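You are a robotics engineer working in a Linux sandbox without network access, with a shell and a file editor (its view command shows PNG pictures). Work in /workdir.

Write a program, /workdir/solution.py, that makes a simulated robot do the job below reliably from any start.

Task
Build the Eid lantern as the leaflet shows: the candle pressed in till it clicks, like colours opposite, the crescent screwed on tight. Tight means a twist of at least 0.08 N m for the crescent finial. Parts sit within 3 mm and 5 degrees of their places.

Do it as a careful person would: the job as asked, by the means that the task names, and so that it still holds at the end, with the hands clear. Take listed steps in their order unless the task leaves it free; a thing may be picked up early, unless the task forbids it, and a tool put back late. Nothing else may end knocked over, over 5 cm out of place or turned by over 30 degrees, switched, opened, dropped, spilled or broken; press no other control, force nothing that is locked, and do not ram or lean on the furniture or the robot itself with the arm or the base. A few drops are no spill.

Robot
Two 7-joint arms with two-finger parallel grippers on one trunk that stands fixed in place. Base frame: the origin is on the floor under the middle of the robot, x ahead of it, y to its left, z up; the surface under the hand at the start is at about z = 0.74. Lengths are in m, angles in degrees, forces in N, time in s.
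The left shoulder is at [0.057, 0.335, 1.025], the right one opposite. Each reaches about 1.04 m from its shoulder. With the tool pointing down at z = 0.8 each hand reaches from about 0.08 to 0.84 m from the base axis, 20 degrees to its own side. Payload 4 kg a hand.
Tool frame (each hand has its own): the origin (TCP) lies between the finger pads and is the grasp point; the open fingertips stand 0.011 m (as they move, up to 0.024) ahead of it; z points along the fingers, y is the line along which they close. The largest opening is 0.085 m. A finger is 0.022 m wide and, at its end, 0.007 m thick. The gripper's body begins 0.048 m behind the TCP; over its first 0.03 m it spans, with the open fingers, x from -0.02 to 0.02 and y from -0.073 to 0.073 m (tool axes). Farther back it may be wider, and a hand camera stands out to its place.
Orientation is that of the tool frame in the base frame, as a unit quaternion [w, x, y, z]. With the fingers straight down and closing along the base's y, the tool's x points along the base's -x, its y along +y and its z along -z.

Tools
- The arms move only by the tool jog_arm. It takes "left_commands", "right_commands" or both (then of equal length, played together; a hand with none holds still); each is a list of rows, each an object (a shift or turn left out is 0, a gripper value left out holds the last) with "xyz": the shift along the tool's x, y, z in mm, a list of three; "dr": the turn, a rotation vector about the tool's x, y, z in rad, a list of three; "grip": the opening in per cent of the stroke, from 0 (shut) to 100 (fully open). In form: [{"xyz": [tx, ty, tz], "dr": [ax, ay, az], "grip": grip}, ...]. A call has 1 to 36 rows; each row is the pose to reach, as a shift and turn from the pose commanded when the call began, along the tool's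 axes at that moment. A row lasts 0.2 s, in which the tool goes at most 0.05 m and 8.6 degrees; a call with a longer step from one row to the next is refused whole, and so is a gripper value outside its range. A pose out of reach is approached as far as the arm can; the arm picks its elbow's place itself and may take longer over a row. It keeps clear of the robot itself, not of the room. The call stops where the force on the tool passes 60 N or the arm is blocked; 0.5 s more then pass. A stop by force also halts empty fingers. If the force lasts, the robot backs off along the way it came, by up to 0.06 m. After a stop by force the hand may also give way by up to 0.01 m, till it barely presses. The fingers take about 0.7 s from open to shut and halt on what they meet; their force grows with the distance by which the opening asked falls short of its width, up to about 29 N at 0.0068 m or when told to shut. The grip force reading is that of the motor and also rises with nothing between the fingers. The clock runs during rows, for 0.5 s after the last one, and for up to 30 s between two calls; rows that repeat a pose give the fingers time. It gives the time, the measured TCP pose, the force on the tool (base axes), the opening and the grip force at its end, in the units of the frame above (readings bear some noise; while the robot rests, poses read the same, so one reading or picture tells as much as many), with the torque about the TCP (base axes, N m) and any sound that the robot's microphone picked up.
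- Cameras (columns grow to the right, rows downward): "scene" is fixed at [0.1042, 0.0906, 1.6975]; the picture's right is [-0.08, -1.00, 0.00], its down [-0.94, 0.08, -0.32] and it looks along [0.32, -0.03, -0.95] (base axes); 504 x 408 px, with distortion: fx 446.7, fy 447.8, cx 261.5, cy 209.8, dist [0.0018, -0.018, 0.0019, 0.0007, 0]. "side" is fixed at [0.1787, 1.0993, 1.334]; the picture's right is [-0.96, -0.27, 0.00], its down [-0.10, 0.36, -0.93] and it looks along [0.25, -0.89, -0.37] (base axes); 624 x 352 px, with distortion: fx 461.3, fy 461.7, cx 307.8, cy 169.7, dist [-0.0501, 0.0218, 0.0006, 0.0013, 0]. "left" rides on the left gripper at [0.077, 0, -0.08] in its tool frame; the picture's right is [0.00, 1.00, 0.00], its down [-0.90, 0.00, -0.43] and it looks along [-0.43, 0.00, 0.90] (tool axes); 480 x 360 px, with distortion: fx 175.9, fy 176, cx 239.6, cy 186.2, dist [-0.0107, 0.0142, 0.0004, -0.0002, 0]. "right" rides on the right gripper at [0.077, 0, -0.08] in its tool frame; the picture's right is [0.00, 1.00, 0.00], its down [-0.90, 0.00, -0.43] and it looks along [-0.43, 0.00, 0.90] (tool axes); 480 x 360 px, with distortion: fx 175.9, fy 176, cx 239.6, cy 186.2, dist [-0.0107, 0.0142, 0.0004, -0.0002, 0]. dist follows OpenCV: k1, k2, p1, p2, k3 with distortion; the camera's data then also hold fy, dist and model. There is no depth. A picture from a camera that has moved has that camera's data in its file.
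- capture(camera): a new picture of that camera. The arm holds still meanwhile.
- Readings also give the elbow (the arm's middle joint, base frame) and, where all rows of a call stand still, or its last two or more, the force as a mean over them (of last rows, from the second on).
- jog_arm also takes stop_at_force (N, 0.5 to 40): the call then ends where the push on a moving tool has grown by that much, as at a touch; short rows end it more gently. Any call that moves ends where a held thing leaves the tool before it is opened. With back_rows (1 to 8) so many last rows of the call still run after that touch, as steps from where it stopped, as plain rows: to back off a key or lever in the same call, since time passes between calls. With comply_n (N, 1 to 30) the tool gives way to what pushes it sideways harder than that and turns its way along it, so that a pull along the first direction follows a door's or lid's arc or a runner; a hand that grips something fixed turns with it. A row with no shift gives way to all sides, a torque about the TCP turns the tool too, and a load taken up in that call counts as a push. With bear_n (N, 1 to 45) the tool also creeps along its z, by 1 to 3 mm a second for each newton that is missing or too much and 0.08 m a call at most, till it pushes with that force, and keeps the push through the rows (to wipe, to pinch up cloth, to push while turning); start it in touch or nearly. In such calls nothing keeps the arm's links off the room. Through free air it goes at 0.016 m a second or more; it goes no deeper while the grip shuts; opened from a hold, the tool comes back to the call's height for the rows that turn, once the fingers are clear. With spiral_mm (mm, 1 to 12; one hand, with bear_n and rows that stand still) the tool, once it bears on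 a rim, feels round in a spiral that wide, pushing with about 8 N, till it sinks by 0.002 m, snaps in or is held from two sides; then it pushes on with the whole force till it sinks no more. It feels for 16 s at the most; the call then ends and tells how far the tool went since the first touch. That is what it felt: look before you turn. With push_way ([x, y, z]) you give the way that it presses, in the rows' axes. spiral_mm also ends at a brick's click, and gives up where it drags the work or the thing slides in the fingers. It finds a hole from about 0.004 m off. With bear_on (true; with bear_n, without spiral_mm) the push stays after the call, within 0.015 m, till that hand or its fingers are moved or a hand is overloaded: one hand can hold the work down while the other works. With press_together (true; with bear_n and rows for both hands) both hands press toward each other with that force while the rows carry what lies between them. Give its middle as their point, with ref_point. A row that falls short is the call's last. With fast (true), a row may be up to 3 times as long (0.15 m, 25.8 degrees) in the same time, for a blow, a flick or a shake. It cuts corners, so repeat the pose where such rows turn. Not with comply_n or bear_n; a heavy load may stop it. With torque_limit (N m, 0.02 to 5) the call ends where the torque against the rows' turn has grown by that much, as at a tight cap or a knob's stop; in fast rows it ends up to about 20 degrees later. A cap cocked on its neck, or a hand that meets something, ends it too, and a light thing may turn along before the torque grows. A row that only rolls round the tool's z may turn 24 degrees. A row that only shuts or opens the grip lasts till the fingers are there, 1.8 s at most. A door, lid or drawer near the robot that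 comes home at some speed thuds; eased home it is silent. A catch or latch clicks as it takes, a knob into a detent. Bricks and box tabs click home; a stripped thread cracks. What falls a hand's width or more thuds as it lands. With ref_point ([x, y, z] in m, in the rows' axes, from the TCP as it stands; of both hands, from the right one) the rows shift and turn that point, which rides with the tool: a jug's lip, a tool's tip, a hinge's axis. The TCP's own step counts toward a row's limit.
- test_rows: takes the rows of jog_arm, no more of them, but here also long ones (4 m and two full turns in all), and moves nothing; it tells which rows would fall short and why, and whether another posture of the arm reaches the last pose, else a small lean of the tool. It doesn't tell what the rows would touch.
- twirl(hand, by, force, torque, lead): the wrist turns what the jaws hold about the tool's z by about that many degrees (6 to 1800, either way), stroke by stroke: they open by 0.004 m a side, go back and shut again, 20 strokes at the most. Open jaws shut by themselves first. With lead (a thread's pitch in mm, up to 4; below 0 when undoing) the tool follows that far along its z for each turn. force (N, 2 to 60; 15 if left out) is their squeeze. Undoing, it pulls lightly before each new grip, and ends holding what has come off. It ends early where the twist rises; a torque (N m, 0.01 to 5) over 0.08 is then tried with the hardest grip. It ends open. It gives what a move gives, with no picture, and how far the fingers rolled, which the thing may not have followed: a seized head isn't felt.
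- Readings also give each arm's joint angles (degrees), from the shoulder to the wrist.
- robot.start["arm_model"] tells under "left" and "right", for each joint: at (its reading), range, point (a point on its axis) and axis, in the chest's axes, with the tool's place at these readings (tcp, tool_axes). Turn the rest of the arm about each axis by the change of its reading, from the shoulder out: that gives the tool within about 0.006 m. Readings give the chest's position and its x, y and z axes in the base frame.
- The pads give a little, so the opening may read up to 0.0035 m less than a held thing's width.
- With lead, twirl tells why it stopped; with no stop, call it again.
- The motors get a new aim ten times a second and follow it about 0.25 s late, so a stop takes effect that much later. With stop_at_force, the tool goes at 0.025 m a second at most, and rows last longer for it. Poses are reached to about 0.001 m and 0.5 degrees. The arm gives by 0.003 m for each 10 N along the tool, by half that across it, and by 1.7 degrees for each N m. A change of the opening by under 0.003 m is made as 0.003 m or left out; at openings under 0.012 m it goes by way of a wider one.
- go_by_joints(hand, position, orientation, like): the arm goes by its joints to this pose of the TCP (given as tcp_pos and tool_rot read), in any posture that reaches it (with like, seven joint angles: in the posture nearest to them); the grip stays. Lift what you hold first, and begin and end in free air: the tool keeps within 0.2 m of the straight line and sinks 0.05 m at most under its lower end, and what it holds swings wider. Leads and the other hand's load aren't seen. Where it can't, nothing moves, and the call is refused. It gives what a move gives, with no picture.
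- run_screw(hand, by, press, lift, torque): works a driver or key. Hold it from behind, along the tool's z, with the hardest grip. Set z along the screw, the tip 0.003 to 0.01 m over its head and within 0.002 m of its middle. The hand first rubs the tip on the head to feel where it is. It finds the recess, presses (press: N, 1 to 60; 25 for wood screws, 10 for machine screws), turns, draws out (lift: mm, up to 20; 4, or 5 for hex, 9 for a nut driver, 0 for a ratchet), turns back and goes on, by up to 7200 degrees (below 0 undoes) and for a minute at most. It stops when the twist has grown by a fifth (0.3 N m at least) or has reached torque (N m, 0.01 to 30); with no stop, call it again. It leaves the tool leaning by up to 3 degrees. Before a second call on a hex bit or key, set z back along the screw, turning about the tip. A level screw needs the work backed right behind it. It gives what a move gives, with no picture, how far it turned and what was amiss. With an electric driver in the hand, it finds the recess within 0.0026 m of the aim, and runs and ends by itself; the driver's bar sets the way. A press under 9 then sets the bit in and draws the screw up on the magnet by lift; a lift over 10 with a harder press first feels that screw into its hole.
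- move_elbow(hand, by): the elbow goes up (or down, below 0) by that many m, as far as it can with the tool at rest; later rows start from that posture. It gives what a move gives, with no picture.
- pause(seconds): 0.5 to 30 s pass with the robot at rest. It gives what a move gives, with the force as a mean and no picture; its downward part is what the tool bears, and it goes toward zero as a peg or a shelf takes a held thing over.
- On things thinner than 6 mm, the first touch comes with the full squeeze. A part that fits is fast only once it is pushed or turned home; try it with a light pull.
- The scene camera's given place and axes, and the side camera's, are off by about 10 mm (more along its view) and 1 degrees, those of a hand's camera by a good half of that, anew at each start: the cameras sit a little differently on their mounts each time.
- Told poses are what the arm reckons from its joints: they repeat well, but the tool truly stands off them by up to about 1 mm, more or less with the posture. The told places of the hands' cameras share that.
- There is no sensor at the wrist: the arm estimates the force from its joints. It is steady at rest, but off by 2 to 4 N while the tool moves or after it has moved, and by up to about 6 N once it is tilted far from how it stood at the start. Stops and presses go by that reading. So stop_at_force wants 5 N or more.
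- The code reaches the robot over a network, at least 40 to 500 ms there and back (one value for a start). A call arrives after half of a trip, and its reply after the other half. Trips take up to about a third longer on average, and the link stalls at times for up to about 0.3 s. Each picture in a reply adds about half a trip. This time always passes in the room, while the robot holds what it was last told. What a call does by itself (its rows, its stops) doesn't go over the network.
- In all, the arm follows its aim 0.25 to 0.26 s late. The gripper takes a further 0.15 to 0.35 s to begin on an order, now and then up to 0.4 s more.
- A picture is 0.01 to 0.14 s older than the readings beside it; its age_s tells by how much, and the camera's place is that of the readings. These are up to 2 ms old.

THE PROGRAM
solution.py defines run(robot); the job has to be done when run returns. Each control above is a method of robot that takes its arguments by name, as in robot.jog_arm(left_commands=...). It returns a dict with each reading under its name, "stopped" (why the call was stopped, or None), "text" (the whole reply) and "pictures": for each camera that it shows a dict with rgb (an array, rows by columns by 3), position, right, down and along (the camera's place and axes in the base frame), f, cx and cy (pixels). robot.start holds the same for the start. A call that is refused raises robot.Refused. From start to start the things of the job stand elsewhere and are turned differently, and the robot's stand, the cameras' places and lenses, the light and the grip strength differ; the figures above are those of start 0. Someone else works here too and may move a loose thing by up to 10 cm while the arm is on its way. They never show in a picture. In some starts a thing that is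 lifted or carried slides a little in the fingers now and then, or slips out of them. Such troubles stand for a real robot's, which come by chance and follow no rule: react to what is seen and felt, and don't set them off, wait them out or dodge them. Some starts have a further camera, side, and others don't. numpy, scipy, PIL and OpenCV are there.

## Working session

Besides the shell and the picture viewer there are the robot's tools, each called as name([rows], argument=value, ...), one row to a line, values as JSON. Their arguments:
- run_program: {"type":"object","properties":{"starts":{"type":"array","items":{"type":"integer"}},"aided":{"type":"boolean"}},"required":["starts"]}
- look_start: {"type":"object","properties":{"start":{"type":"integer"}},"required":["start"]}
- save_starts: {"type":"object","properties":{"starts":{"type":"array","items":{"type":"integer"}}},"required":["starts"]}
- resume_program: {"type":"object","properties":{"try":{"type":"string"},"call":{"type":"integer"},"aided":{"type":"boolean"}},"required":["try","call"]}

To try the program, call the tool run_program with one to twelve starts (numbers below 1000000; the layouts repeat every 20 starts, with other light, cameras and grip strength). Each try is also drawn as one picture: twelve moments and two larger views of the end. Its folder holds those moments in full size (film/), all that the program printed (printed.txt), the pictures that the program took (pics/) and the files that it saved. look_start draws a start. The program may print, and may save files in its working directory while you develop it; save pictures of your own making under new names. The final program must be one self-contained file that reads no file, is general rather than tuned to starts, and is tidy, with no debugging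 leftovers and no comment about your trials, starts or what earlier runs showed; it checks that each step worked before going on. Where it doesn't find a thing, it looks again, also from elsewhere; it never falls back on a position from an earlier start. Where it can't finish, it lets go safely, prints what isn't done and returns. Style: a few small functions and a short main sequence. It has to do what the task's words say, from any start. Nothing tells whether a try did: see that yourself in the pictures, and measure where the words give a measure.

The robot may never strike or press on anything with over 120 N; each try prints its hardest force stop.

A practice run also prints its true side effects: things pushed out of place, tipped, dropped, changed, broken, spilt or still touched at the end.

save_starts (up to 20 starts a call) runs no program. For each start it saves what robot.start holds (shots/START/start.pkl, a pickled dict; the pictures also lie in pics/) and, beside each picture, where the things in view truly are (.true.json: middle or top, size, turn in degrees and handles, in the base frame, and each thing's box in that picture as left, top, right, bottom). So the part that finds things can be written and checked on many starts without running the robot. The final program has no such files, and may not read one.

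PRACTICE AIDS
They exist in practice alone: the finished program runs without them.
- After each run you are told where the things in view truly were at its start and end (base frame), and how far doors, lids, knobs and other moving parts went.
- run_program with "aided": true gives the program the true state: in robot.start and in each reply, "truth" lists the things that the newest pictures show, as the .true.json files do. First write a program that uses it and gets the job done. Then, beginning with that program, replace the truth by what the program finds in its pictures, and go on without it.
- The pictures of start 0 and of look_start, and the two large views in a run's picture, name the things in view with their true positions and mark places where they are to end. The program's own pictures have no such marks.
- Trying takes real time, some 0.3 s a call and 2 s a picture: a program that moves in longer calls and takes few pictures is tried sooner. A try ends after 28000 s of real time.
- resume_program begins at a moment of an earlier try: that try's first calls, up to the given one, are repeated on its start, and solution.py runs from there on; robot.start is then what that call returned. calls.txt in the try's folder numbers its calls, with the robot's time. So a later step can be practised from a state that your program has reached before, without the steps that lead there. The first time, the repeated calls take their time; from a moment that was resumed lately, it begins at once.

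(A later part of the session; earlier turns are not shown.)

```bash
cd /workdir; cat src/c_vision.py src/d_hand.py
```

```text
# ---------------------------------------------------------------- finding shapes in pictures

class View:
    """A picture as maps of colour strength, with the camera's pose (corrected by its mount's error)."""

    def __init__(self, picture, mount=np.eye(4), origin=np.eye(4), screens=np.empty((0, 4, 4))):
        self.lens, self.screens = picture, screens
        self.told = np.eye(4)
        self.told[:3, :3] = Rotation.from_matrix(np.c_[picture['right'], picture['down'], picture['along']]).as_matrix()
        self.told[:3, 3] = picture['position']
        self.pose = inverse(origin) @ self.told @ mount
        r, g, b = cv2.split(cv2.GaussianBlur(np.float32(picture['rgb']), (0, 0), 0.6))
        self.maps = np.vstack([
            (g - r) / 20,                                        # GREEN
            (r - g) / 12 + 1,                                    # NOT_GREEN
            np.maximum(g - 1.4 * b, -3) / 14,                    # GOLD
            (r - b) / 30,                                        # WARM
            (np.minimum(r, b) - 0.5 * np.maximum(r, g)) / 22 - 0.8,  # WHITE
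            2.5 - (r + g + b) / 60,                              # DARK
            (r - 1.7 * g) / 15,                                  # RED
            (b - r) / 15,                                        # BLUE
            np.minimum(g - b - 1.1 * np.maximum(r - g, 0), 1.5 * b - 0.6 * g) / 10,  # STRAW
            30 - 4 * np.log(r + g + b + 30)])                    # SHADE

    def pixels(self, points):
        """Pixels of points given in the camera's frame, and whether each lies in the picture."""
        lens, (height, width) = self.lens, self.lens['rgb'].shape[:2]
        k1, k2, p1, p2, k3 = map(float, lens.get('dist', np.zeros(5)))
        depth = np.maximum(points[..., 2], 1e-3)
        x, y = np.clip(points[..., 0] / depth, -2, 2), np.clip(points[..., 1] / depth, -2, 2)
        r = x * x + y * y
        stretch = 1 + r * (k1 + r * (k2 + r * k3))
        u = lens['cx'] + lens['f'] * (x * stretch + 2 * p1 * x * y + p2 * (r + 2 * x * x))
        v = lens['cy'] + lens.get('fy', lens['f']) * (y * stretch + 2 * p2 * x * y + p1 * (r + 2 * y * y))
        return u, v, (u > 1) & (u < width - 2) & (v > 1) & (v < height - 4) & (r < 3.2)

    def colour(self, colour, points):
        """Strength of a colour at points given in the camera's frame; 0 outside the picture."""
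        u, v, inside = self.pixels(points)
        u, v = np.atleast_2d(np.float32(u), np.float32(v + colour * len(self.lens['rgb'])))
        return np.where(inside, cv2.remap(self.maps, u, v, cv2.INTER_LINEAR).reshape(inside.shape), np.nan)

    def bare(self, shape, pose):
        """The shape with those edges blanked that known things hide."""
        shape = shape.copy()
        shape[hidden(self.pose[:3, 3], apply(pose, shape[:, :3]), self.screens), 3:6] = 0
        return shape

    def outline(self, shape, poses):
        """Per pose: the edge points, a step of one pixel outward from each, and their shares of the outline."""
        poses = np.float32(inverse(self.pose) @ poses)
        point, tangent, one, other = (shape[:, k:k + 3] @ poses[..., :3, :3].swapaxes(-1, -2) for k in (0, 3, 6, 9))
        point = point + poses[..., None, :3, 3]
        across = np.cross(tangent, unit(point))
        front, back = (one * point).sum(-1) < 0, (other * point).sum(-1) < 0
        solid = (shape[:, 6:9] * shape[:, 9:12]).sum(-1) > -0.99
        share = np.linalg.norm(across, axis=-1) * ((front != back) & (front | solid))
        outward = np.sign((across * (one + other)).sum(-1, keepdims=True))
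        return point, unit(across) * outward * point[..., 2:] / self.lens['f'], share

    def match(self, shape, poses, slack=0.0):
        """Per pose: how well the picture shows the shape's outline, give or take slack, from about 0 to 1."""
        point, across, share = self.outline(shape, poses)
        reach = np.maximum(1.5, slack * self.lens['f'] / np.maximum(point[..., 2:], 0.05))
        inner, outer = (self.colour(shape[:, 12], point + way * reach * across) for way in (-1, 1))
        step = np.minimum(inner - outer, np.maximum(2 * inner, 0))
        return (np.tanh(np.nan_to_num(step)) * share).sum(-1) / (share.sum(-1) + 0.03 * len(shape))

    def edges(self, shape, pose, reach):
        """Edge points of the shape, each with the plane through the camera in which the picture shows it."""
        point, across, share = self.outline(shape, pose)
        offsets = np.arange(-reach - 1, reach + 1.1, 0.25)
        profile = self.colour(shape[:, 12:], point[:, None] + offsets[:, None] * across[:, None])
        drop, offsets = np.nan_to_num(profile[:, :-8] - profile[:, 8:]), offsets[4:-4]
        strength = drop.max(1)
        peak = np.maximum(drop - 0.7 * strength[:, None], 0) * (abs(offsets - offsets[drop.argmax(1), None]) < 1.6)
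        offset = peak @ offsets / (peak.sum(1) + 1e-9)
        plane = unit(across - offset[:, None] * point * (across ** 2).sum(1, keepdims=True) / (point ** 2).sum(1, keepdims=True))
        plane *= (np.tanh(strength) * np.sqrt(share) / (np.linalg.norm(across, axis=1) + 1e-9))[:, None]
        found = (share > 0) & (strength > 0.3) & (abs(offset) < reach - 0.4)
        return shape[found, :3], plane[found]


def misfit(edges, pose):
    """Distances in pixels between found edges and a shape at this pose in the camera's frame."""
    points, planes = edges
    return (apply(pose, points) * planes).sum(1)


def nudge(amounts):
    return frame(*amounts[:3] / 1000, *amounts[3:])


def refine(shape, views, pose, spread, reaches=(5, 3, 2, 2)):
    """Fits the pose to the pictures; spread is how far (mm, degrees) it may be off along and about its own axes."""
    spread, amounts = np.array(spread, float), np.zeros(6)
    sights = [(view, view.bare(shape, pose)) for view in views]
    for reach in reaches:
        found = [(inverse(view.pose), view.edges(seen, pose @ nudge(amounts * spread), reach)) for view, seen in sights]
        def residuals(a):
            moved = pose @ nudge(a * spread)
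            return np.concatenate([misfit(edges, camera @ moved) for camera, edges in found] + [0.4 * a])
        amounts = least_squares(residuals, amounts, loss='cauchy', f_scale=0.2 * reach, max_nfev=25).x
    pose = pose @ nudge(amounts * spread)
    return pose, np.mean([view.match(seen, pose) for view, seen in sights])


def play(pose, lift=0.0, tilt=0.0):
    """The spread of a thing at rest: free to shift and turn on its support, and by so much to rise and tilt."""
    vertical = abs(pose[2, :3]) > 0.7
    return np.r_[np.where(vertical, lift, 6), np.where(vertical, 8, tilt)[::-1]]


def best(shape, view, poses, slack, count):
    scores = [view.match(shape, poses[k:k + 500], slack) for k in range(0, len(poses), 500)]
    return poses[np.argsort(-np.concatenate(scores + [[]]))[:count]]


def search(part, view, spots):
    """The part's likeliest pose and its match, over all the ways it can rest on these spots."""
    colour, point = part.telltale
    shakes = np.array([frame(x, y, 0, yaw) for x, y, yaw in itertools.product((-0.0014, 0, 0.0014), (-0.0014, 0, 0.0014), (-5, 0, 5))])
    found = [(None, 0.0)]
    for rests in part.rests:
        points = (rests @ np.r_[point, 1])[:, None, :3]
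        bare = spots[~hidden(view.pose[:3, 3], spots + points[0] * UP, view.screens)]
        ways, places = np.nonzero(view.colour(colour, apply(inverse(view.pose), bare + points)) > 0.6) if len(bare) else ([], [])
        poses = rests[ways]
        poses[:, :3, 3] += bare[places]
        poses = best(part.shape, view, best(part.shape[::5], view, poses, 0.0025, 1500), 0.0025, 40)
        poses = np.repeat(poses, len(shakes), 0)
        shake = np.tile(shakes, (len(poses) // len(shakes), 1, 1))
        poses[:, :3, :3] = shake[:, :3, :3] @ poses[:, :3, :3]
        poses[:, :3, 3] += shake[:, :3, 3]
        found += [refine(part.shape, [view], pose, play(pose), (3, 2, 2)) for pose in best(part.shape, view, poses, 0, 1)]
    return max(found, key=lambda f: f[1])


def calibrate(views, sightings, base):
    """The error of a hand camera's mount and the base's pose that best explain several views of the base."""
    found = [(view.told, view.edges(PLINTH, seen, 2)) for view, seen in zip(views, sightings)]
    def poses(a):
        return nudge(a[:6]), base @ nudge(np.r_[a[6:10], 0, 0])
    def residuals(a):
        mount, pose = poses(a)
        prior = a * [0.1, 0.1, 0.1, 0.5, 0.5, 0.5, 0.01, 0.01, 1.0, 0.01]
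        return np.concatenate([misfit(edges, inverse(told @ mount) @ pose) for told, edges in found] + [prior])
    amounts = least_squares(residuals, np.zeros(10)).x
    fit = least_squares(residuals, amounts, loss='soft_l1', f_scale=0.5)
    return *poses(fit.x), np.median(abs(fit.fun))


# ---------------------------------------------------------------- the hands
# A hand's pose is that of its TCP with z pointing up the arm and x away from the camera.

FLIP = np.diag([-1.0, 1, -1, 1])  # between a hand's frame and its tool frame
EYE = np.array([-0.077, 0, 0.08])
POSTURE = [-45, 10, -25, 105, 4, 69, 140]  # the joints of a parked arm, elbow up
ROOM = 0.018  # how much wider than a part the fingers open


def hand_boxes(opening):
    opening = np.clip(opening, 0, 0.085)
    half, tip = 500 * opening, 1000 * fingertip(opening)
    finger = np.vstack([box(22, 9, -tip, 12 - tip, y=half + 4.5), box(22, 14, 12 - tip, 36 - tip, y=half + 7),
                        box(28, 30, 36 - tip, 66 - tip, y=half + 15)])
    return np.vstack([finger, frame(yaw=180) @ finger, box(40, 146, 48, 110), box(95, 76, 75, 160, 8),
                      box(65, 36, 68, 135, -72), box(96, 96, 150, 360)])


class Hand:
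    """One arm with its gripper, its camera and what it holds."""

    def __init__(self, job, side):
        self.job, self.side, self.sign = job, side, 1 if side == 'left' else -1
        self.origin, self.mount = frame(0.48), np.eye(4)  # the bench frame as this arm reckons it; the camera's error
        self.rest = frame(0.36, 0.47 * self.sign, 1.02, 60 * self.sign)  # where it parks, in the robot's frame
        self.part = self.held = self.width = self.home = None

    def other(self):
        return self.job.hands[self.side == 'left']

    def read(self, name):
        return self.job.readings[f'{self.side}_{name}']

    def pose(self):
        told = frame(*self.read('tcp_pos'))
        told[:3, :3] = Rotation.from_quat(np.roll(self.read('tool_rot'), -1)).as_matrix()
        return inverse(self.origin) @ told @ FLIP

    def numbers(self, pose):
        """Place, yaw, pitch and roll, with the yaw as the wrist can turn to it."""
        yaw, pitch, roll = Rotation.from_matrix(pose[:3, :3]).as_euler('ZYX', degrees=True)
        middle = 130 * self.sign
        return np.r_[pose[:3, 3], middle + (yaw - middle + 180) % 360 - 180, pitch, roll]

    def between(self, poses, stride=1):
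        """Poses a row apart (or so many rows) on the way through these poses."""
        way = []
        for a, b in zip(map(self.numbers, poses), map(self.numbers, poses[1:])):
            rows = max(np.linalg.norm(b[:3] - a[:3]) / 0.04, abs(b[3:] - a[3:]).sum() / 7.5, 1e-6) / stride
            way += [frame(*numbers) for numbers in np.linspace(a, b, int(np.ceil(rows)) + 1)[1:]]
        return np.array(way)

    def rows(self, poses):
        moves = FLIP @ inverse(self.pose()) @ poses @ FLIP
        return {f'{self.side}_commands': [
            {'xyz': (1000 * move[:3, 3]).tolist(), 'dr': Rotation.from_matrix(move[:3, :3]).as_rotvec().tolist()}
            for move in moves]}

    def comfort(self, pose):
        """How far the pose lies within the arm's reach and the wrist's turn, on the scale of a clearance."""
        span = np.linalg.norm(apply(self.origin @ pose, 0.31 * UP) - (0.057, 0.335 * self.sign, 1.025))
        return min((span - 0.25) / 3, (0.725 - span) / 3, (145 - abs(self.numbers(pose)[3] - 130 * self.sign)) / 2000)

    def reaches(self, poses):
        rows = self.rows(self.between([self.pose(), *poses], 7))
        return 'fall short' not in self.job.call('test_rows', **rows)['text']

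    def route(self, start, end):
        """The lowest way up, across and down that keeps the hand and its load clear of everything."""
        bulk = hand_boxes(self.read('opening'))
        if self.part:
            bulk = np.vstack([bulk, self.held @ self.part.boxes])
        others = np.vstack([self.job.things(self.part), self.job.bounds(self), CUSHION])
        for height in np.arange(0.85, 1.2, 0.02):
            way = [raised(pose, max(height - pose[2, 3], 0)) for pose in (start, end)]
            if all(gap(pose @ bulk, others) > 0.02 for pose in [way[0], *self.between(way)]):
                return [*way, end]
        raise Missed(f'the {self.side} hand has no free way')

    def go(self, *poses):
        way = self.between([self.pose(), *poses])
        for k in range(0, len(way), 36):
            stopped = self.job.call('jog_arm', **self.rows(way[k:k + 36]))['stopped']
            error = self.numbers(self.pose()) - self.numbers(way[k:k + 36][-1])
            if stopped or np.linalg.norm(error[:3]) > 0.012 or abs(error[3:]).max() > 4:
                raise Missed(f'the {self.side} arm stopped short ({stopped})')

    def feel(self, pose, force, step=0.02):
        """Moves toward the pose, so far with each row, until it meets the force."""
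        return self.job.call('jog_arm', **self.rows(self.between([self.pose(), pose], step / 0.04)[:36]), stop_at_force=force)

    def travel(self, pose):
        self.job.make_way(self)
        self.go(*self.route(self.pose(), pose))

    def park(self):
        self.go(*self.route(self.pose(), inverse(self.origin) @ self.rest))

    def unwind(self):
        """Parks the arm in the posture from which the wrist can turn as far as all later moves count on."""
        high = raised(self.rest, 0.07)
        self.go(frame(*high[:3, 3] - self.read('tcp_pos')) @ self.pose())
        quaternion = np.roll(Rotation.from_matrix((high @ FLIP)[:3, :3]).as_quat(), 1)
        self.job.call('go_by_joints', hand=self.side, position=high[:3, 3].tolist(), orientation=quaternion.tolist(), like=POSTURE)

    def open(self, width):
        self.job.call('jog_arm', **{f'{self.side}_commands': [{'grip': min(100, width / 0.00085)}]})

    def holds(self):
        return abs(self.read('opening') - self.width) < min(0.004, 0.6 * self.width)

    def above(self, target):
        return (self.pose() @ self.held)[2, 3] - target[2, 3]

    def look(self, part=None):
        """A picture in which to look for the part, with all else that is known as screens."""
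        picture = self.job.call('capture', camera=self.side)['pictures'][self.side]
        fingers = self.pose() @ hand_boxes(self.read('opening') + 0.004)
        return View(picture, self.mount, self.origin, np.vstack([fingers, GROUND, self.job.things(part)]))


class Job:
    """The robot, its latest readings and the parts."""

    def __init__(self, robot):
        self.robot, self.readings = robot, dict(robot.start)
        self.hands, self.busy = [Hand(self, 'left'), Hand(self, 'right')], None
        self.base = frame(z=FLOOR)
        self.chance = np.random.default_rng(0)
        self.candle, post, pane, self.roof, self.finial = kit()
        self.posts = [replace(post, pose=pose) for pose in POST_RACK]
        self.panes = [replace(pane, pose=pose) for pose in PANE_RACK]

    def call(self, name, **arguments):
        try:
            reply = getattr(self.robot, name)(**arguments)
        except self.robot.Refused as refusal:
            raise Missed(f'{name} was refused: {refusal}')
        self.readings.update(reply)
        return reply

    def things(self, but=None):
        parts = [self.candle, *self.posts, *self.panes, self.roof, self.finial]
        return np.vstack([part.pose @ part.boxes for part in parts if part is not but and part.pose is not None])

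    def bounds(self, hand):
        """What a hand must keep clear of besides the parts: the leaflet, the table's far ends, the robot's stand, a helping hand."""
        helpers = [other.pose() @ hand_boxes(other.width) for other in self.hands if other is not hand and other.part]
        return np.vstack([KEEP_OUT, inverse(hand.origin) @ box(320, 1000, 780, 910), *helpers])

    def make_way(self, hand):
        if self.busy not in (None, hand) and not self.busy.part:
            self.busy.park()
        self.busy = hand
```

```bash
cd /workdir; cat src/e_find.py src/f_task.py
```

```text
# ---------------------------------------------------------------- finding the base and the parts

def facing(point, reach, yaw, pitch=0, roll=0, off=(15, 0)):
    """The hand's pose whose camera sees the point at this distance, so many degrees off its middle."""
    sight = frame(pitch=off[0], roll=-off[1])[:3, :3] @ (0.43, 0, -0.9)
    return frame(*point, yaw, pitch, roll) @ frame(*(-reach * sight - EYE))


def find_base(job):
    """Sets the bench frame roughly, from a picture taken high above."""
    base = replace(job.roof, shape=BASE, telltale=(GREEN, (0.035, 0, 0)), rests=[frame(yaw=-30) @ turns(6, 61)])
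    for (x, y), hand in itertools.product([(0, 0), (-0.05, 0.1), (-0.05, -0.1)], job.hands):
        hand.travel(frame(x, y, 1.04, 20 * hand.sign))
        view = hand.look()
        view.screens = view.screens[:6]
        places = spots(-0.02, 0, 0.18, 0.25) * (1, 1, 0) + FLOOR * UP
        pose, score = search(base, view, places)
        if score > 0.3:
            pose, score = refine(BASE, [view], pose, (5, 5, 5, 2, 2, 2))
        note('base', hand.side, score, pose)
        if score > 0.6:
            origin = hand.origin @ frame(pose[0, 3], pose[1, 3], 0, np.degrees(np.arctan2(pose[1, 0], pose[0, 0])))
            job.hands[0].origin = job.hands[1].origin = origin
            return
    raise Missed('the base is not to be seen')


def tune(hand):
    """Looks at the base from all round, to learn the camera's true mount and the bench frame; gives the views."""
    shifts = np.array([frame(x, y, FLOOR) for x, y, _ in spots(0, 0, 0.025, 0.025, 0.002)])
    views, sightings = [], []
    for reach, yaw, pitch, roll, off in [(0.30, 5, 0, 0, (15, 0)), (0.16, 5, 0, 0, (15, 0)), (0.22, 60, -15, 0, (10, 20)),
                                         (0.24, 90, 20, 0, (20, -15)), (0.17, 180, 0, 0, (15, 0)),
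                                         (0.28, 180, 0, 0, (30, 0)), (0.22, 90, 0, 20, (5, 0))]:
        pose = facing(FLOOR * UP, reach, yaw * hand.sign, pitch, roll * hand.sign, off)
        if hand.comfort(pose) > 0:
            hand.travel(pose)
            view = hand.look()
            view.screens = view.screens[:6]
            seen, score = refine(BASE, [view], best(BASE, view, shifts, 0.002, 1)[0], (5, 5, 5, 2, 2, 2))
            note('cal', score)
            if score > 0.55:
                views.append(view)
                sightings.append(seen)
    if len(views) < 5:
        raise Missed(f'the {hand.side} camera does not show the base well enough')
    hand.mount, base, residual = calibrate(views, sightings, raised(hand.origin, FLOOR))
    hand.origin = raised(base, -FLOOR)
    note('tuned', residual, hand.mount, hand.origin)
    if residual > 0.5:
        raise Missed(f'the views of the {hand.side} camera do not agree')


def sort_panes(job):
    """The panes in the rack by their colour: the two red ones, then the two blue ones."""
    hand, window = job.hands[1], np.mgrid[-0.016:0.017:0.004, 0:1, 0.04:0.081:0.004].reshape(3, -1).T
    for x, yaw in [(-0.07, -15), (0.03, -165), (-0.12, -30)]:
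        hand.travel(frame(x, -0.2, 0.96, yaw))
        view = hand.look()
        redness = []
        for pane in job.panes:
            points = apply(pane.pose, window)
            points = apply(inverse(view.pose), points[~hidden(view.pose[:3, 3], points, view.screens)])
            redness.append(np.sum(view.colour(RED, points) > 1) - np.sum(view.colour(BLUE, points) > 1) if len(points) else 0)
        note('colours', np.array(redness))
        if sorted(np.sign(redness) * (np.abs(redness) > 8)) == [-1, -1, 1, 1]:
            for pane, red in zip(job.panes, np.array(redness) > 0):
                pane.name, colour = ('red pane', RED) if red else ('blue pane', BLUE)
                pane.shape, pane.telltale = PANES[colour], (colour, (0, 0.0015, 0.05))
            return sorted(job.panes, key=lambda pane: pane.name != 'red pane')
    raise Missed('two red and two blue panes are not to be seen in the rack')


def survey(job, parts):
    """Looks over the bench for loose parts, from more places if one does not show."""
    scores = dict.fromkeys(parts, 0.4)
    lookouts = [(-0.08, 0, 20), (-0.08, -0.22, 20), (-0.08, 0.22, 20), (-0.1, 0.14, 90), (-0.1, -0.14, 90),
                (-0.04, -0.2, 180), (-0.04, 0.2, 180)]
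    for k, (x, y, yaw) in enumerate(lookouts):
        wanted = [part for part in parts if scores[part] < (0.68 if k < 3 else 0.45)]
        if not wanted:
            break
        hand = job.hands[int(y < 0)] if y else job.busy
        hand.travel(frame(x + job.chance.uniform(-0.01, 0.01), y, 1.01, yaw * hand.sign))
        view = hand.look()
        for part in wanted:
            view.screens = np.vstack([view.screens[:10], GROUND, job.things(part)])
            pose, score = search(part, view, spots(-0.04, 0, 0.24, 0.45))
            note('survey', k, part.name, score, pose)
            if score > scores[part]:
                part.pose, scores[part] = pose, score


def viewpoints(job, hand, part):
    """Pairs of poses from which the hand sees the part from two sides, the best first."""
    points, faces = apply(part.pose, part.shape[:, :3]), part.shape[:, 6:9] @ part.pose[:3, :3].T
    things, bulk = np.vstack([job.things(part), GROUND]), hand_boxes(hand.read('opening'))
    others = np.vstack([job.things(), job.bounds(hand), CUSHION])
    def merit(pose):
        eye = apply(pose, EYE)
        if hand.comfort(pose) < 0.003 or gap(pose @ bulk, others) < 0.02:
            return 0
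        showing = np.maximum((faces * unit(eye - points)).sum(1), 0) * ~hidden(eye, points, things)
        return showing.mean() / np.linalg.norm(eye - points.mean(0)) ** 0.7
    pairs = [[frame(*points.mean(0), yaw * hand.sign) @ frame(0.06, side * 0.45 * (rise + 0.08), rise) for side in (-1, 1)]
             for yaw in range(15, 250, 25) for rise in (0.11, 0.16, 0.21)]
    merits = np.array([min(map(merit, pair)) for pair in pairs]) * job.chance.uniform(0.85, 1, len(pairs))
    return [pairs[k] for k in np.argsort(-merits) if merits[k] > 0]


def look_round(job, part):
    """Two views of the part, by the hand on its side if that can."""
    y = part.pose[1, 3]
    for hand in sorted(job.hands, key=lambda hand: -hand.sign * y - 0.06 * (hand is job.busy)):
        for pair in viewpoints(job, hand, part)[:4]:
            job.make_way(hand)
            pair.sort(key=lambda pose: distance(pose, hand.pose()))
            if hand.reaches([*hand.route(hand.pose(), pair[0]), *hand.route(*pair)]):
                views = []
                for pose in pair:
                    hand.travel(pose)
                    views.append(hand.look(part))
                return views
    raise Missed(f'there is no view of the {part.name}')


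def inspect(job, part):
    """Measures the part near where it was last seen; tells whether it is there."""
    views, upright = look_round(job, part), lean(part.pose) < 20
    x, y, z = (part.pose @ part.boxes)[0, :3, 3]
    if upright and max(abs(x), abs(y)) < 0.05:
        found = [refine(part.shape, views, raised(part.pose, by), (1, 1, 3, 8 if part is job.finial else 1, 0, 0)) for by in (0, 0.006)]
    elif upright and part in job.posts + job.panes:
        found = [refine(part.shape, views, part.pose, (0.7, 0.7, 0, 0.1, 0, 0))]
    else:
        guesses = [search(replace(part, rests=[rests]), view, spots(x, y, 0.03, 0.03))[0] for rests in part.rests for view in views]
        found = [refine(part.shape, views, pose, play(pose)) for pose in guesses if pose is not None]
        pose = max([*found, refine(part.shape, views, part.pose, play(part.pose))], key=lambda f: f[1])[0]
        tilted, score = refine(part.shape, views, pose, play(pose, 4, 6))
        note('tilted', score, tilted)
        found.append((tilted, score - 0.06))
    pose, score = max(found, key=lambda f: f[1])
    note('inspect', part.name, score, pose, truth=part)
    if score > part.sure:
        part.pose = pose
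    return score > part.sure


def locate(job, part):
    if part.pose is None or not inspect(job, part):
        part.pose = None
        survey(job, [part])
        if part.pose is None or not inspect(job, part):
            raise Missed(f'the {part.name} is not to be found')


# ---------------------------------------------------------------- handling the parts

PROBES = np.vstack([(0, 0), arc(0.002, end=300, count=6), (0, 0), arc(0.0035, start=30, end=330, count=6)])


def ease(job, hand, part, pose, width):
    """The room that the open hand has at a pose and behind it, counting in the arm's reach; below 0 if it has none."""
    way = np.array([backed(pose, by) for by in (0, 0.03, 0.06, 0.1)])
    room = min(hand.comfort(way[0]), hand.comfort(way[2]), 0.015)
    if room > 0:
        bulk = way[:, None] @ hand_boxes(width + ROOM)
        room = min(room, 5 * gap(bulk[0], GROUND), gap(bulk, np.vstack([job.things(part), job.bounds(hand)])))
    return room


def plans(job, hands, part, holds, targets):
    """Hands, grips and targets with which the part can be moved, the roomiest first."""
    def effort(hand, pose):
        return 1e-4 * min(lean(pose), 25) + 1e-5 * abs(hand.numbers(pose)[3] - 130 * hand.sign) - 0.004 * hand.sign * pose[1, 3]
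    found = []
    for hand in hands:
        picks = [(ease(job, hand, part, part.pose @ grip, width), effort(hand, part.pose @ grip), grip, width)
                 for grip, width in holds if lean(part.pose @ grip) < 55]
        for room, cost, grip, width in sorted(picks, key=lambda pick: pick[1] - pick[0])[:6]:
            for target in targets if room > 0 else []:
                least = min(room, ease(job, hand, part, target @ grip, width))
                if least > 0:
                    found.append((cost + effort(hand, target @ grip) - least, least, hand, grip, width, target))
    return [plan[1:] for plan in sorted(found, key=lambda plan: plan[0])]


def pick(hand, part, grip, width):
    """Grips the part, once a last look has shown that it is still there."""
    pose = part.pose @ grip
    hand.travel(backed(pose, 0.06))
    hand.open(width + ROOM)
    if hand.feel(pose, 8)['stopped']:
        raise Missed(f'something is in the way of the {part.name}')
    if part.marks is not None:
        seen, score = refine(part.shape, [hand.look(part)], part.pose, play(part.pose) / 8)
        note('at grip', score, inverse(part.pose) @ seen)
        if score < 0.25 or distance(seen, part.pose) > 0.003:
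            raise Missed(f'the {part.name} has moved')
        part.pose = seen
    hand.part, hand.held, hand.width, hand.home = part, inverse(grip), width, part.pose
    hand.held[[0, 2], 3] = (inverse(hand.pose()) @ part.pose)[[0, 2], 3]
    hand.open(0)
    note('gripped', hand.read('opening'), grip @ hand.held)
    if not hand.holds():
        raise Missed(f'the fingers missed the {part.name}')
    if hand.other().part:
        hand.home = hand.other().home
        let_go(hand.other())
        hand.other().go(hand.other().pose() @ frame(z=0.08))
        hand.other().park()


def check_hold(hand):
    """Sees whether the part is still in the fingers and how far it has slid; gives the view."""
    part, view = hand.part, hand.look(hand.part)
    if not hand.holds():
        raise Missed(f'the {part.name} has slipped out')
    if part.marks is not None:
        slides = np.array([raised(hand.pose() @ hand.held, -by) for by in np.arange(-0.004, 0.02, 0.0005)])
        pose = best(view.bare(part.marks, slides[8]), view, slides, 0, 1)[0]
        sideways = abs(hand.held[1, :3]) > 0.7
        spread = (1.5, 1.5, 1, 1, 0, 0) if part.shape is ROOF else np.r_[0.7 * sideways, 0, 0, 0]
        if part.shape is FINIAL and distance(pose, slides[8]) < 0.0025:
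            pose, spread = slides[8], (1.5, 1.5, 0, 1, 0, 0)
        pose, score = refine(part.shape, [view], pose, spread, (3, 2, 2))
        note('hold', view.match(part.marks, pose), score, inverse(hand.pose() @ hand.held) @ pose, truth=part)
        if view.match(part.marks, pose) > 0.25:
            hand.held = inverse(hand.pose()) @ pose
    part.pose = hand.pose() @ hand.held
    return view


def lower(hand, target, height, force, step=0.02):
    """Lowers the held part, without turning it, to a height over the target or until it meets the force."""
    shift = (raised(target, height) - hand.pose() @ hand.held)[:3, 3]
    reply = hand.feel(frame(*shift) @ hand.pose(), force, step)
    note('lower', height * 1000, inverse(target) @ hand.pose() @ hand.held, bool(reply['stopped']), 'snap' in reply['text'], hand.read('contact_force'), truth=hand.part)
    return reply


def sight_base(job, view):
    """Measures the base anew, or the roof once that hides it."""
    view.screens = np.vstack([view.screens[:10], GROUND, job.things(job.roof)])
    shape, pose = (ROOF, job.roof.pose) if job.busy.part is job.finial else (PLINTH, job.base)
    seen, score = refine(shape, [view], pose, (0.5, 0.5, 0, 0.3, 0, 0), (3, 2, 2))
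    note('base now', score, raised(seen @ inverse(pose) @ job.base, -FLOOR))
    if score > 0.4:
        job.base = seen @ inverse(pose) @ job.base
        job.roof.pose = seen if shape is ROOF else job.roof.pose


def enter(hand, target, depth):
    """Brings the held part past the rim over a place in the jig, feeling round for it; gives that place as last seen."""
    job, place, rim = hand.job, inverse(hand.job.base) @ target, depth
    if depth < 0.05 and aside(hand.pose() @ hand.held, target) < 0.004 and hand.above(target) < rim - 0.002:
        return target
    hand.travel(raised(target @ inverse(hand.held), depth + 0.025))
    view = check_hold(hand)
    if hand.part is not job.roof and np.linalg.norm(place[:2, 3]) < 0.1:
        sight_base(job, view)
    target, clear = job.base @ place, depth + 0.004
    for x, y in PROBES:
        aim = frame(x, y) @ target
        if not lower(hand, aim, clear, 6)['stopped']:
            lower(hand, aim, depth - 0.005, 6, 0.001)
        if not hand.holds():
            break
        if hand.above(target) < rim - 0.002:
            return target
        rim, clear = np.clip(hand.above(target), rim, depth + 0.002), hand.above(target) + 0.004
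        note('RIM')
    raise Missed(f'the {hand.part.name} does not go in')


def insert(hand, target):
    """Presses the held part into its seat; tells whether it was felt to go home."""
    part, target = hand.part, enter(hand, target, hand.part.depth)
    for force in (part.push, part.push + 5, part.push + 10):
        if hand.above(target) > 0.02:
            lower(hand, target, 0.01, force)
        clicked = 'snap' in lower(hand, target, -0.001 * force, force, 0.002)['text']
        if hand.above(target) > 0.002:
            check_hold(hand)
        if hand.holds() and hand.above(target) < 0.002 and (clicked or part is not hand.job.candle):
            return True
        note('PUSH AGAIN')
    return False


def set_down(hand, target):
    lower(hand, enter(hand, target, 0.016), -0.005, 6, 0.002)


def let_go(hand):
    if hand.holds():
        hand.part.pose = hand.pose() @ hand.held
    hand.open(hand.width + ROOM)
    hand.part = None


def put_back(hand):
    """Frees the hand after a mishap: what it still holds goes back to where it came from, or else straight down."""
    if hand.holds():
        try:
            set_down(hand, hand.home)
        except Missed:
            hand.feel(raised(hand.pose(), -0.25), 6)
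    let_go(hand)


def take(job, hands, part, holds, targets):
    """Picks the part up in a way that can bring it to one of the targets; gives the hand and that target."""
    for room, hand, grip, width, target in plans(job, hands, part, holds, targets)[:12]:
        job.make_way(hand)
        start, end = part.pose @ grip, target @ grip
        clear = max(start[2, 3] + 0.06, end[2, 3] + part.depth + 0.025)
        way = [*hand.route(hand.pose(), backed(start, 0.06)), start]
        if not hand.other().part:
            way += [raised(start, clear - start[2, 3]), raised(end, clear - end[2, 3]), end]
        ok = hand.reaches(way)
        note('plan', part.name, hand.side, room * 1000, hand.numbers(start), hand.numbers(end), ok)
        if ok:
            pick(hand, part, grip, width)
            return hand, target
    return None, None


def free_ground(job, part):
    """The places on the board that have most room round them."""
    others = np.vstack([job.things(part), GROUND[2:]])
    places = [frame(*spot) for spot in spots(-0.12, 0, 0.03, 0.2, 0.04)]
    return sorted(places, key=lambda place: -min(gap(place @ part.boxes, others), 0.09) + 0.05 * abs(place[1, 3]))[:4]


def stand_up(job, part):
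    """Stands the lying finial on free ground; tells whether it could be gripped for that."""
    hand, target = take(job, job.hands, part, part.righting, [place @ turn for place in free_ground(job, part) for turn in turns(30)])
    if hand:
        set_down(hand, target)
        let_go(hand)
    return hand is not None


def hold_out(job, part):
    """Picks up a fallen post or pane and holds its top out to the other hand; gives that hand."""
    for hand in sorted(job.hands, key=lambda hand: -hand.sign * part.pose[1, 3]):
        meeting = inverse(hand.origin) @ frame(0.38, 0.04 * hand.sign, 0.95, 90 - 90 * hand.sign, roll=45)
        if take(job, [hand], part, part.righting, [meeting])[0]:
            hand.travel(meeting @ inverse(hand.held))
            view, pose = check_hold(hand), hand.pose() @ hand.held
            seen, score = refine(part.shape, [view], pose, (0.3, 2, 3, 0, 0, 2))
            note('held out', score, inverse(pose) @ seen, truth=part)
            part.pose = seen if score > part.sure else pose
            return hand.other()


def lay_out(job, part):
    """Lays a part that is hemmed in on free ground, turned so that it can be righted from there."""
    lying = part.rests[0][0]
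    targets = [place @ turn @ lying for place in free_ground(job, part) for turn in turns(30)]
    targets = [target for target in targets if any(lean(target @ grip) < 55 and ease(job, hand, part, target @ grip, width) > 0.01
                                                   for hand in job.hands for grip, width in part.righting)]
    hand, target = take(job, job.hands, part, part.shifting, targets)
    if not hand:
        raise Missed(f'there is no way to grip the {part.name}')
    set_down(hand, target)
    let_go(hand)


def screw(hand):
    """Turns the finial on its stud until the twist rises, and rises again at once on a new grip."""
    start, wrist, rolled, tight = hand.pose(), hand.read('joint angles')[6], 0, 0
    for _ in range(9):
        reply = hand.job.call('twirl', hand=hand.side, by=720, force=15, torque=0.15, lead=1.0)
        note('twirl', reply['stopped'], reply.get('fingers rolled'), hand.pose(), truth=hand.job.finial)
        turned = abs(reply.get('fingers rolled', 0))
        rolled += turned
        tight = tight + 1 if 'twist' in (reply['stopped'] or '') and (turned < 40 or not tight) else 0
        back = hand.sign * (hand.read('joint angles')[6] - wrist)
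        hand.job.call('jog_arm', **hand.rows([hand.pose() @ frame(yaw=yaw) for yaw in np.linspace(0, back, 16)]))
        hand.go(raised(start, -min(rolled / 360000, 0.006)))
        if tight == 2:
            return
    raise Missed('the finial does not come tight')


def try_to_fit(job, part, seat):
    """One attempt to bring the part from where it is to its seat; tells whether it is known to be there."""
    locate(job, part)
    if aside(part.pose, job.base @ seat) < 0.004 and abs(part.pose - job.base @ seat)[2, 3] < 0.0025 and lean(part.pose) < 5:
        return True
    targets = job.base @ raised(seat, 0.006 * (part is job.finial)) @ part.alike
    hand, target = take(job, job.hands, part, part.grips, targets)
    if not hand and part in job.posts + job.panes and (taker := hold_out(job, part)):
        hand, target = take(job, [taker], part, part.grips, targets)
        if not hand:
            raise Missed(f'the {taker.side} hand cannot take the {part.name} over')
    if not hand:
        if part is not job.finial or not stand_up(job, part):
            lay_out(job, part)
        return False
    home = insert(hand, target)
    if part is job.finial:
        screw(hand)
    let_go(hand)
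    part.pose = job.base @ seat @ max(part.alike, key=lambda turn: (job.base @ seat @ turn)[:3, 0] @ part.pose[:3, 0])
    return home and part not in (*job.panes, job.finial)


def fit(job, part, seat):
    for _ in range(10):
        try:
            if try_to_fit(job, part, seat):
                return
        except Missed as miss:
            note('MISS', miss)
            for hand in sorted(job.hands, key=lambda hand: hand is not job.busy):
                if hand.part:
                    put_back(hand)
    raise Missed(f'the {part.name} could not be fitted')


def build(job):
    for hand in job.hands:
        hand.unwind()
    find_base(job)
    for hand in job.hands:
        tune(hand)
    panes = sort_panes(job)
    survey(job, [job.roof, job.candle, job.finial])
    fit(job, job.candle, frame())
    for post, (i, j) in zip(job.posts, CORNERS):
        fit(job, post, frame(0.041 * i, 0.041 * j))
    for pane, yaw in zip(panes, (-90, 90, 0, 180)):
        fit(job, pane, frame(yaw=yaw) @ frame(y=0.041))
    fit(job, job.roof, frame(z=EAVES - FLOOR))
    fit(job, job.finial, frame(z=EAVES - FLOOR + 0.056))


def run(robot):
    job = Job(robot)
    try:
        build(job)
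        print('The lantern is built.')
    except Stuck as miss:
        print(f'The lantern is not finished: {miss}.')
    if job.busy:
        job.busy.park()
```

```bash
cd /workdir; cat dev/sub.py dev/dbg.py dev/x_drop.py dev/vv.py dev/mk.py; cat dev/e_tumble.py; cat dev/e_pane.py
```

```text
def sub(f,*pairs):
    f='/workdir/src/'+f; s=open(f).read()
    for old,new in pairs:
        assert s.count(old)==1,(s.count(old),old)
        s=s.replace(old,new)
    open(f,'w').write(s)
def func(f,name,new):
    import re
    f='/workdir/src/'+f; s=open(f).read()
    m=re.search(r'^def %s\(.*?(?=^def |^class |^# ---|\Z)'%name,s,flags=re.S|re.M); assert m,name
    s=s[:m.start()]+(new.strip('\n')+'\n\n\n' if new else '')+s[m.end():]
    open(f,'w').write(s)


# ---- development only
import pickle as _pickle, time as _time
_LOG=open('log.txt','w'); _JOB=[None]; _N=[0]; _T0=_time.time()
def _six(T): return np.r_[T[:3,3]*1000,Rotation.from_matrix(T[:3,:3]).as_euler('ZYX',degrees=True)]
def _fmt(x):
    if isinstance(x,list): x=np.array(x,float)
    if isinstance(x,np.ndarray):
        if x.shape==(4,4): x=_six(x)
        return '['+' '.join(('%.1f'%v if abs(v)>=1 or x.shape!=(6,) or True else '') for v in x.ravel())+']'
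    if isinstance(x,(float,np.floating)): return '%.3g'%x
    return str(x)[:300].replace('the force on the tool changed by as much as was asked; the commanded pose now lies on the row\'s line, as far along as the tool got','force')
def note(*a,truth=None):
    job=_JOB[0]; extra=''
    if truth is not None and job.readings.get('truth'):
        ts=[t for t in job.readings['truth'] if truth.name.split()[-1] in t['name']]
        if ts and truth.pose is not None:
            h=job.busy; ref=h.origin@(h.pose()@h.held if h.part is truth else truth.pose)
            t=min(ts,key=lambda t:np.linalg.norm(np.array(t['centre'])-ref[:3,3]-[0,0,0.03]))
            b0=_B0[0]; extra=' TRUE %s y%s t%s'%(_fmt((np.array(t['centre'])-[b0[0],b0[1],0])*1000),t['yaw'],t['tilt'])
    print('%4.0f #%d'%(job.readings['time'],_N[0]),*map(_fmt,a),extra,file=_LOG,flush=True)
_B0=[[0,0]]
_init=Job.__init__
def _new(self,robot):
    _init(self,robot); _JOB[0]=self
    for t in robot.start.get('truth',[]):
        if 'base' in t['name']: _B0[0]=t['centre']
Job.__init__=_new
_look=Hand.look
def _newlook(self,part=None):
    v=_look(self,part); _N[0]+=1
    _pickle.dump(dict(pic=v.lens,mount=self.mount,origin=self.origin,screens=v.screens,side=self.side,pose=self.pose(),part=part and part.name,part_pose=part and part.pose,held=self.held if self.part else None,opening=self.read('opening'),truth=self.job.readings.get('truth')),open('v%03d.pkl'%_N[0],'wb'))
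    return v
Hand.look=_newlook

# ---- development only: lets parts go in mid-air to practise picking them up again
_enter=enter; _dropped=set()
DROP=dict(names=('post','pane'),stop='roof',p=1.0,far=0.3)
_rng=[None]
def enter(hand,target,depth):
    part=hand.part; job=hand.job
    if _rng[0] is None: _rng[0]=np.random.default_rng(int(abs(job.robot.start['pictures']['scene']['rgb'].astype(int).sum()))%100000+SEED)
    rng=_rng[0]
    if part not in _dropped and part.name.split()[-1] in DROP['names']:
        _dropped.add(part)
        if rng.random()<DROP['p']:
            way=hand.route(hand.pose(),raised(target@inverse(hand.held),depth+0.025))
            pts=hand.between([way[0],way[1]]); k=int(rng.integers(0,3)) if rng.random()<DROP['far'] else -1
            to=way[0] if k<0 else pts[min(k,len(pts)-1)]
            hand.go(way[0],frame(*rng.normal(0,0.003,2))@to); hand.open(hand.width+0.01); hand.open(0)
            note('DROPPED',part.name,hand.pose())
            raise Missed('dropped for practice')
    return _enter(hand,target,depth)
_fit=fit
def fit(job,part,seat):
    if part.name==DROP['stop']: raise Stuck('end of practice')
    if part.name=='candle' and 'candle' not in DROP['names'] and DROP['stop']=='roof' and 0: return
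    _fit(job,part,seat); note('FITTED',part.name)
SEED=0
exec(open('/workdir/dev/vl.py').read())
def vload(run,n):
    d=load(glob.glob(f'/workdir/runs/{run}*/v{n:03d}.pkl')[0]); return d,View(d['pic'],d['mount'],d['origin'],d['screens'])
SH={'candle':CANDLE,'post':POST,'red pane':PANES[RED],'blue pane':PANES[BLUE],'pane':PANES[RED],'roof':ROOF,'finial':FINIAL}
if __name__=='__main__' and len(sys.argv)>2 and 'vv.py' in sys.argv[0]:
    ims=[]
    for n in sys.argv[2:]:
        d,v=vload(sys.argv[1],int(n.rstrip('fn')))
        if d['part'] and not n.endswith('f'):
            P=d['pose']@d['held'] if d['held'] is not None else d['part_pose']
            ims.append(overlay(v,v.bare(SH[d['part']],P),P,360,n,pad=14,dots=not n.endswith('n')))
        else:
            im=np.ascontiguousarray(d['pic']['rgb'][::-1,::-1,::-1]); cv2.putText(im,n,(3,12),0,0.42,(0,255,255),1); ims.append(im)
    w=max(i.shape[1] for i in ims); sheet([cv2.copyMakeBorder(i,0,0,0,w-i.shape[1],0) for i in ims],min(len(ims),1900//w),'/workdir/v/m.png')
import sys,re,glob
s=''.join(open(f).read() for f in sorted(glob.glob('/workdir/src/[a-z]_*.py')))
if 'final' in sys.argv:
    s=re.sub(r'^ *note\(.*\n','',s,flags=re.M)
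else: s+=open('/workdir/dev/dbg.py').read()
for extra in sys.argv[1:]:
    if extra.endswith('.py'): s+=open(extra).read()
open('/workdir/solution.py','w').write(s); compile(s,'s','exec'); print(len(s.split('\n')),'lines')
exec(open('/workdir/dev/vv.py').read())
import os
chance=np.random.default_rng(0)
candle,post,pane,roof,finial=kit()
PARTS={'candle':candle,'post':replace(post,telltale=(STRAW,(0,0,0.05))),'roof':roof,'finial':finial,
 'red pane':replace(pane,shape=PANES[RED],telltale=(RED,(0,0,0.05))),'blue pane':replace(pane,shape=PANES[BLUE],telltale=(BLUE,(0,0,0.05)))}
def best2(shape, views, poses, slack, count):
    scores = [sum(view.match(shape, poses[k:k + 500], slack) for view in views) for k in range(0, len(poses), 500)]
    return poses[np.argsort(-np.concatenate(scores + [[]]))[:count]]
def shaken(poses, pivot, shift, turn):
    moves=np.tile(np.eye(4),(len(poses),1,1))
    moves[:,:3,:3]=Rotation.from_rotvec(chance.normal(0,turn,(len(poses),3))).as_matrix()
    moves[:,:3,3]=pivot-moves[:,:3,:3]@pivot+chance.normal(0,shift,(len(poses),3))
    return poses@moves
CUBE=np.array(list(itertools.product((-1,1),(-1,1),(-1,1),(1,))))
def tumble(part,views,cloud,twins,N=20000,K=100,C=20,slacks=(0.006,0.005,0.004,0.003,0.002,0.001),G=3000):
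    colour,point=part.telltale; point=np.array(point,float)
    def own(points):
        return ~np.all([hidden(view.pose[:3,3],2*points-view.pose[:3,3],twins) for view in views],0)
    strength=np.min([view.colour(colour,apply(inverse(view.pose),cloud.reshape(100,-1,3))).ravel() for view in views],0)
    order=np.argsort(-np.nan_to_num(strength))[:20000]; cloud=cloud[order[strength[order]>0.6]]
    for view in views: cloud=cloud[~hidden(view.pose[:3,3],cloud,view.screens)]
    cloud=cloud[own(cloud)][:G]
    if not len(cloud): return None,0
    poses=np.tile(np.eye(4),(N,1,1)); poses[:,:3,:3]=Rotation.random(N,chance).as_matrix()
    poses[:,:3,3]=chance.choice(cloud,N)-poses[:,:3,:3]@point
    size=np.linalg.norm(part.shape[:,:3]-point,axis=1).max()
    flip=frame(*point)@frame(roll=180)@frame(*-point)
    for slack in slacks:
        poses=poses[((poses@part.boxes[0]@CUBE.T)[:,2].min(1)>TABLE-0.002-slack)&own((poses@np.r_[point,1])[:,:3])]
        poses=best2(part.shape[::5 if slack>0.0035 else 2],views,poses,slack,K)
        poses=np.vstack([poses,poses@flip,shaken(np.repeat(poses,C,0),point,slack/2,1.5*slack/size)])
    if not len(poses): return None,0
    return refine(part.shape,views,best2(part.shape,views,poses,0,1)[0],(3,3,3,5,5,5))
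def twins_of(d,part):
    known=d['screens'][10+len(GROUND):]
    half=np.linalg.norm(known[:,:3,:3],axis=1); mine=np.linalg.norm(part.boxes[0,:3,:3],axis=0)
    out=[]
    for k,h in zip(known,half):
        if abs(h-mine).max()<1e-4:
            if 'pane' in d['part']:
                t=min(d['truth'],key=lambda t:np.linalg.norm(apply(inverse(d['origin']),np.array(t['centre']))-k[:3,3]))
                if t['name'].split()[0]!=d['part'].split()[0]: continue
            out.append(k@np.diag([*(1+0.004/h),1]))
    return np.array(out).reshape(-1,4,4)
def pairs(pattern):
    for run in sorted(glob.glob('/workdir/runs/'+pattern)):
        for line in open(run+'/log.txt'):
            w=line.split()
            if 'inspect' in line:
                n=int(line.split('#')[1].split()[0]); yield os.path.basename(run),n,line
def test(run,n,show=False,**kw):
    (d0,v0),(d,v)=vload(run,n-1),vload(run,n); part=PARTS[d['part']]
    mid=(d['part_pose']@part.boxes)[0,:3,3]
    ts=[t for t in d['truth'] if d['part'].split()[-1] in t['name'] and d['part'].split()[0] in t['name']]
    known=d['screens'][10+len(GROUND):]
    T=[(apply(inverse(d['origin']),np.array(t['centre'])),t) for t in ts]
    T=[x for x in T if np.linalg.norm(known[:,:3,3]-x[0],axis=1).min()>0.012] or T
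    if not T: return
    c,t=min(T,key=lambda x:np.linalg.norm(x[0]-mid))
    if np.linalg.norm(c-mid)>0.09: return
    t0=time.time()
    p,s=tumble(part,[v0,v],c+chance.normal(0,0.01,3)+chance.uniform(-0.08,0.08,(300000,3)),twins_of(d,part),**kw)
    if p is None: return run,n,d['part'],99,0,0,t['tilt'],0,None
    pts=apply(p,part.shape[:,:3]); e=np.linalg.norm((pts.min(0)+pts.max(0))/2-c)*1000
    return run,n,d['part'],e,s,lean(p),t['tilt'],time.time()-t0,(v0,v,part,p)
if __name__=='__main__' and 'e_tumble' in sys.argv[0]:
    for run,n,line in [*pairs('024_start17'),*pairs('020*'),*[x for x in pairs('019_start3') if x[1]>50],*[x for x in pairs('024_start15') if x[1]>60]]:
        r=test(run,n)
        if r: print('%s %d %s err %.1f score %.2f lean %.0f true %.0f  %.1fs'%r[:8],line.split()[4 if 'pane' not in line else 5])

def stest(run,n,name,**kw):
    d,v=vload(run,n); part=PARTS[name]; d['part']=name
    v.screens=d['screens']=np.array([k for k in d['screens']])
    t0=time.time(); cloud=np.array([-0.02,0,0.765])+chance.uniform(-1,1,(300000,3))*[0.26,0.45,0.025]
    tw=twins_of(d,part)
    p,s=tumble(part,[v],cloud,tw,**kw)
    ts=[t for t in d['truth'] if name.split()[-1] in t['name'] and name.split()[0] in t['name']]
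    known=d['screens'][10+len(GROUND):]
    T=[(apply(inverse(d['origin']),np.array(t['centre'])),t) for t in ts]
    T=[x for x in T if np.linalg.norm(known[:,:3,3]-x[0],axis=1).min()>0.012]
    if p is None: print(run,n,name,'none',len(T)); return
    m=(p@part.boxes)[0,:3,3]
    print(run,n,name,'score %.2f'%s,'at',m*1000,'lean %.0f'%lean(p),'err %.0f'%(1000*np.linalg.norm(m-T[0][0])) if T else 'not in view','%.1fs'%(time.time()-t0))
exec(open('/workdir/dev/vv.py').read())
import os
def at(shape,x,y):
    s=shape.copy(); s[:,:2]+=(x,y); return s
PINS=np.vstack([at(PIN,0.041*i,0.041*j) for i,j in CORNERS])
TOP=np.vstack([PIN,prism(rectangle(16,16),70,104,STRAW)])
TOPS=np.vstack([at(TOP,0.041*i,0.041*j) for i,j in CORNERS])
res=[]
for run in sorted(glob.glob('/workdir/runs/019_*')+glob.glob('/workdir/runs/021_*')+glob.glob('/workdir/runs/024_*')):
    for f in sorted(glob.glob(run+'/v*.pkl')):
        d=load(f)
        if 'pane' not in (d['part'] or '') or d['held'] is None: continue
        P=d['pose']@d['held']
        if np.linalg.norm(P[:2,3])>0.06 or P[2,3]<0.88 or abs(d['opening']-0.003)>0.002: continue
        v=View(d['pic'],d['mount'],d['origin'],np.vstack([d['screens'],P@box(72,3,0,102)]))
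        lat=d['pose'][:3,1]; k=int(abs(lat[1])>0.7); sg=np.sign(lat[k])
        Pw=(d['origin']@P)[:3,3]
        pane=min([t for t in d['truth'] if 'pane' in t['name']],key=lambda t:np.linalg.norm(np.array(t['centre'])-Pw-[0,0,0.05]))
        posts=sorted([t for t in d['truth'] if 'post' in t['name']],key=lambda t:np.linalg.norm((np.array(t['centre'])-Pw)[:2]))[:2]
        true=(np.mean([t['centre'][k] for t in posts])-pane['centre'][k])*sg*1000
        mid=(P@box(72,3,0,102))[0,:3,3]
        seat=np.zeros(3); seat[k]=0.041*np.sign(P[k,3])
        out=[];sc=[]
        for shape in (PLINTH,PINS,TOPS,np.vstack([PLINTH,PINS])):
            p,s=refine(shape,[v],frame(z=FLOOR),(0.5,0.5,0,0.3,0,0),(3,2,2))
            out.append((apply(p,seat)[k]-mid[k])*sg*1000-true); sc.append(s)
        v2=View(d['pic'],d['mount'],d['origin'],d['screens'][:10])
        p,s=refine(PANES[RED][PANES[RED][:,12]==GOLD],[v2],P,(0,0.7,0,0,0,0),(3,2,2))
        e=(p[k,3]-P[k,3])*sg*1000
        res.append([*out,e,d['side']=='left'])
        if 'start10' in run or max(abs(np.array(out)))>1.5: print(os.path.basename(run),f[-7:-4],d['side'][0],'%4.0f'%six(d['pose'])[3],np.array(out),np.array(sc),'pane %.2f %.2f'%(e,s))
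res=np.array(res); print(len(res))
for m in (res[:,5]==0,res[:,5]==1):
    print(m.sum(),res[m].mean(0),res[m].std(0),'with pane',(res[m,:4]-res[m,4:5]).mean(0),(res[m,:4]-res[m,4:5]).std(0))
```

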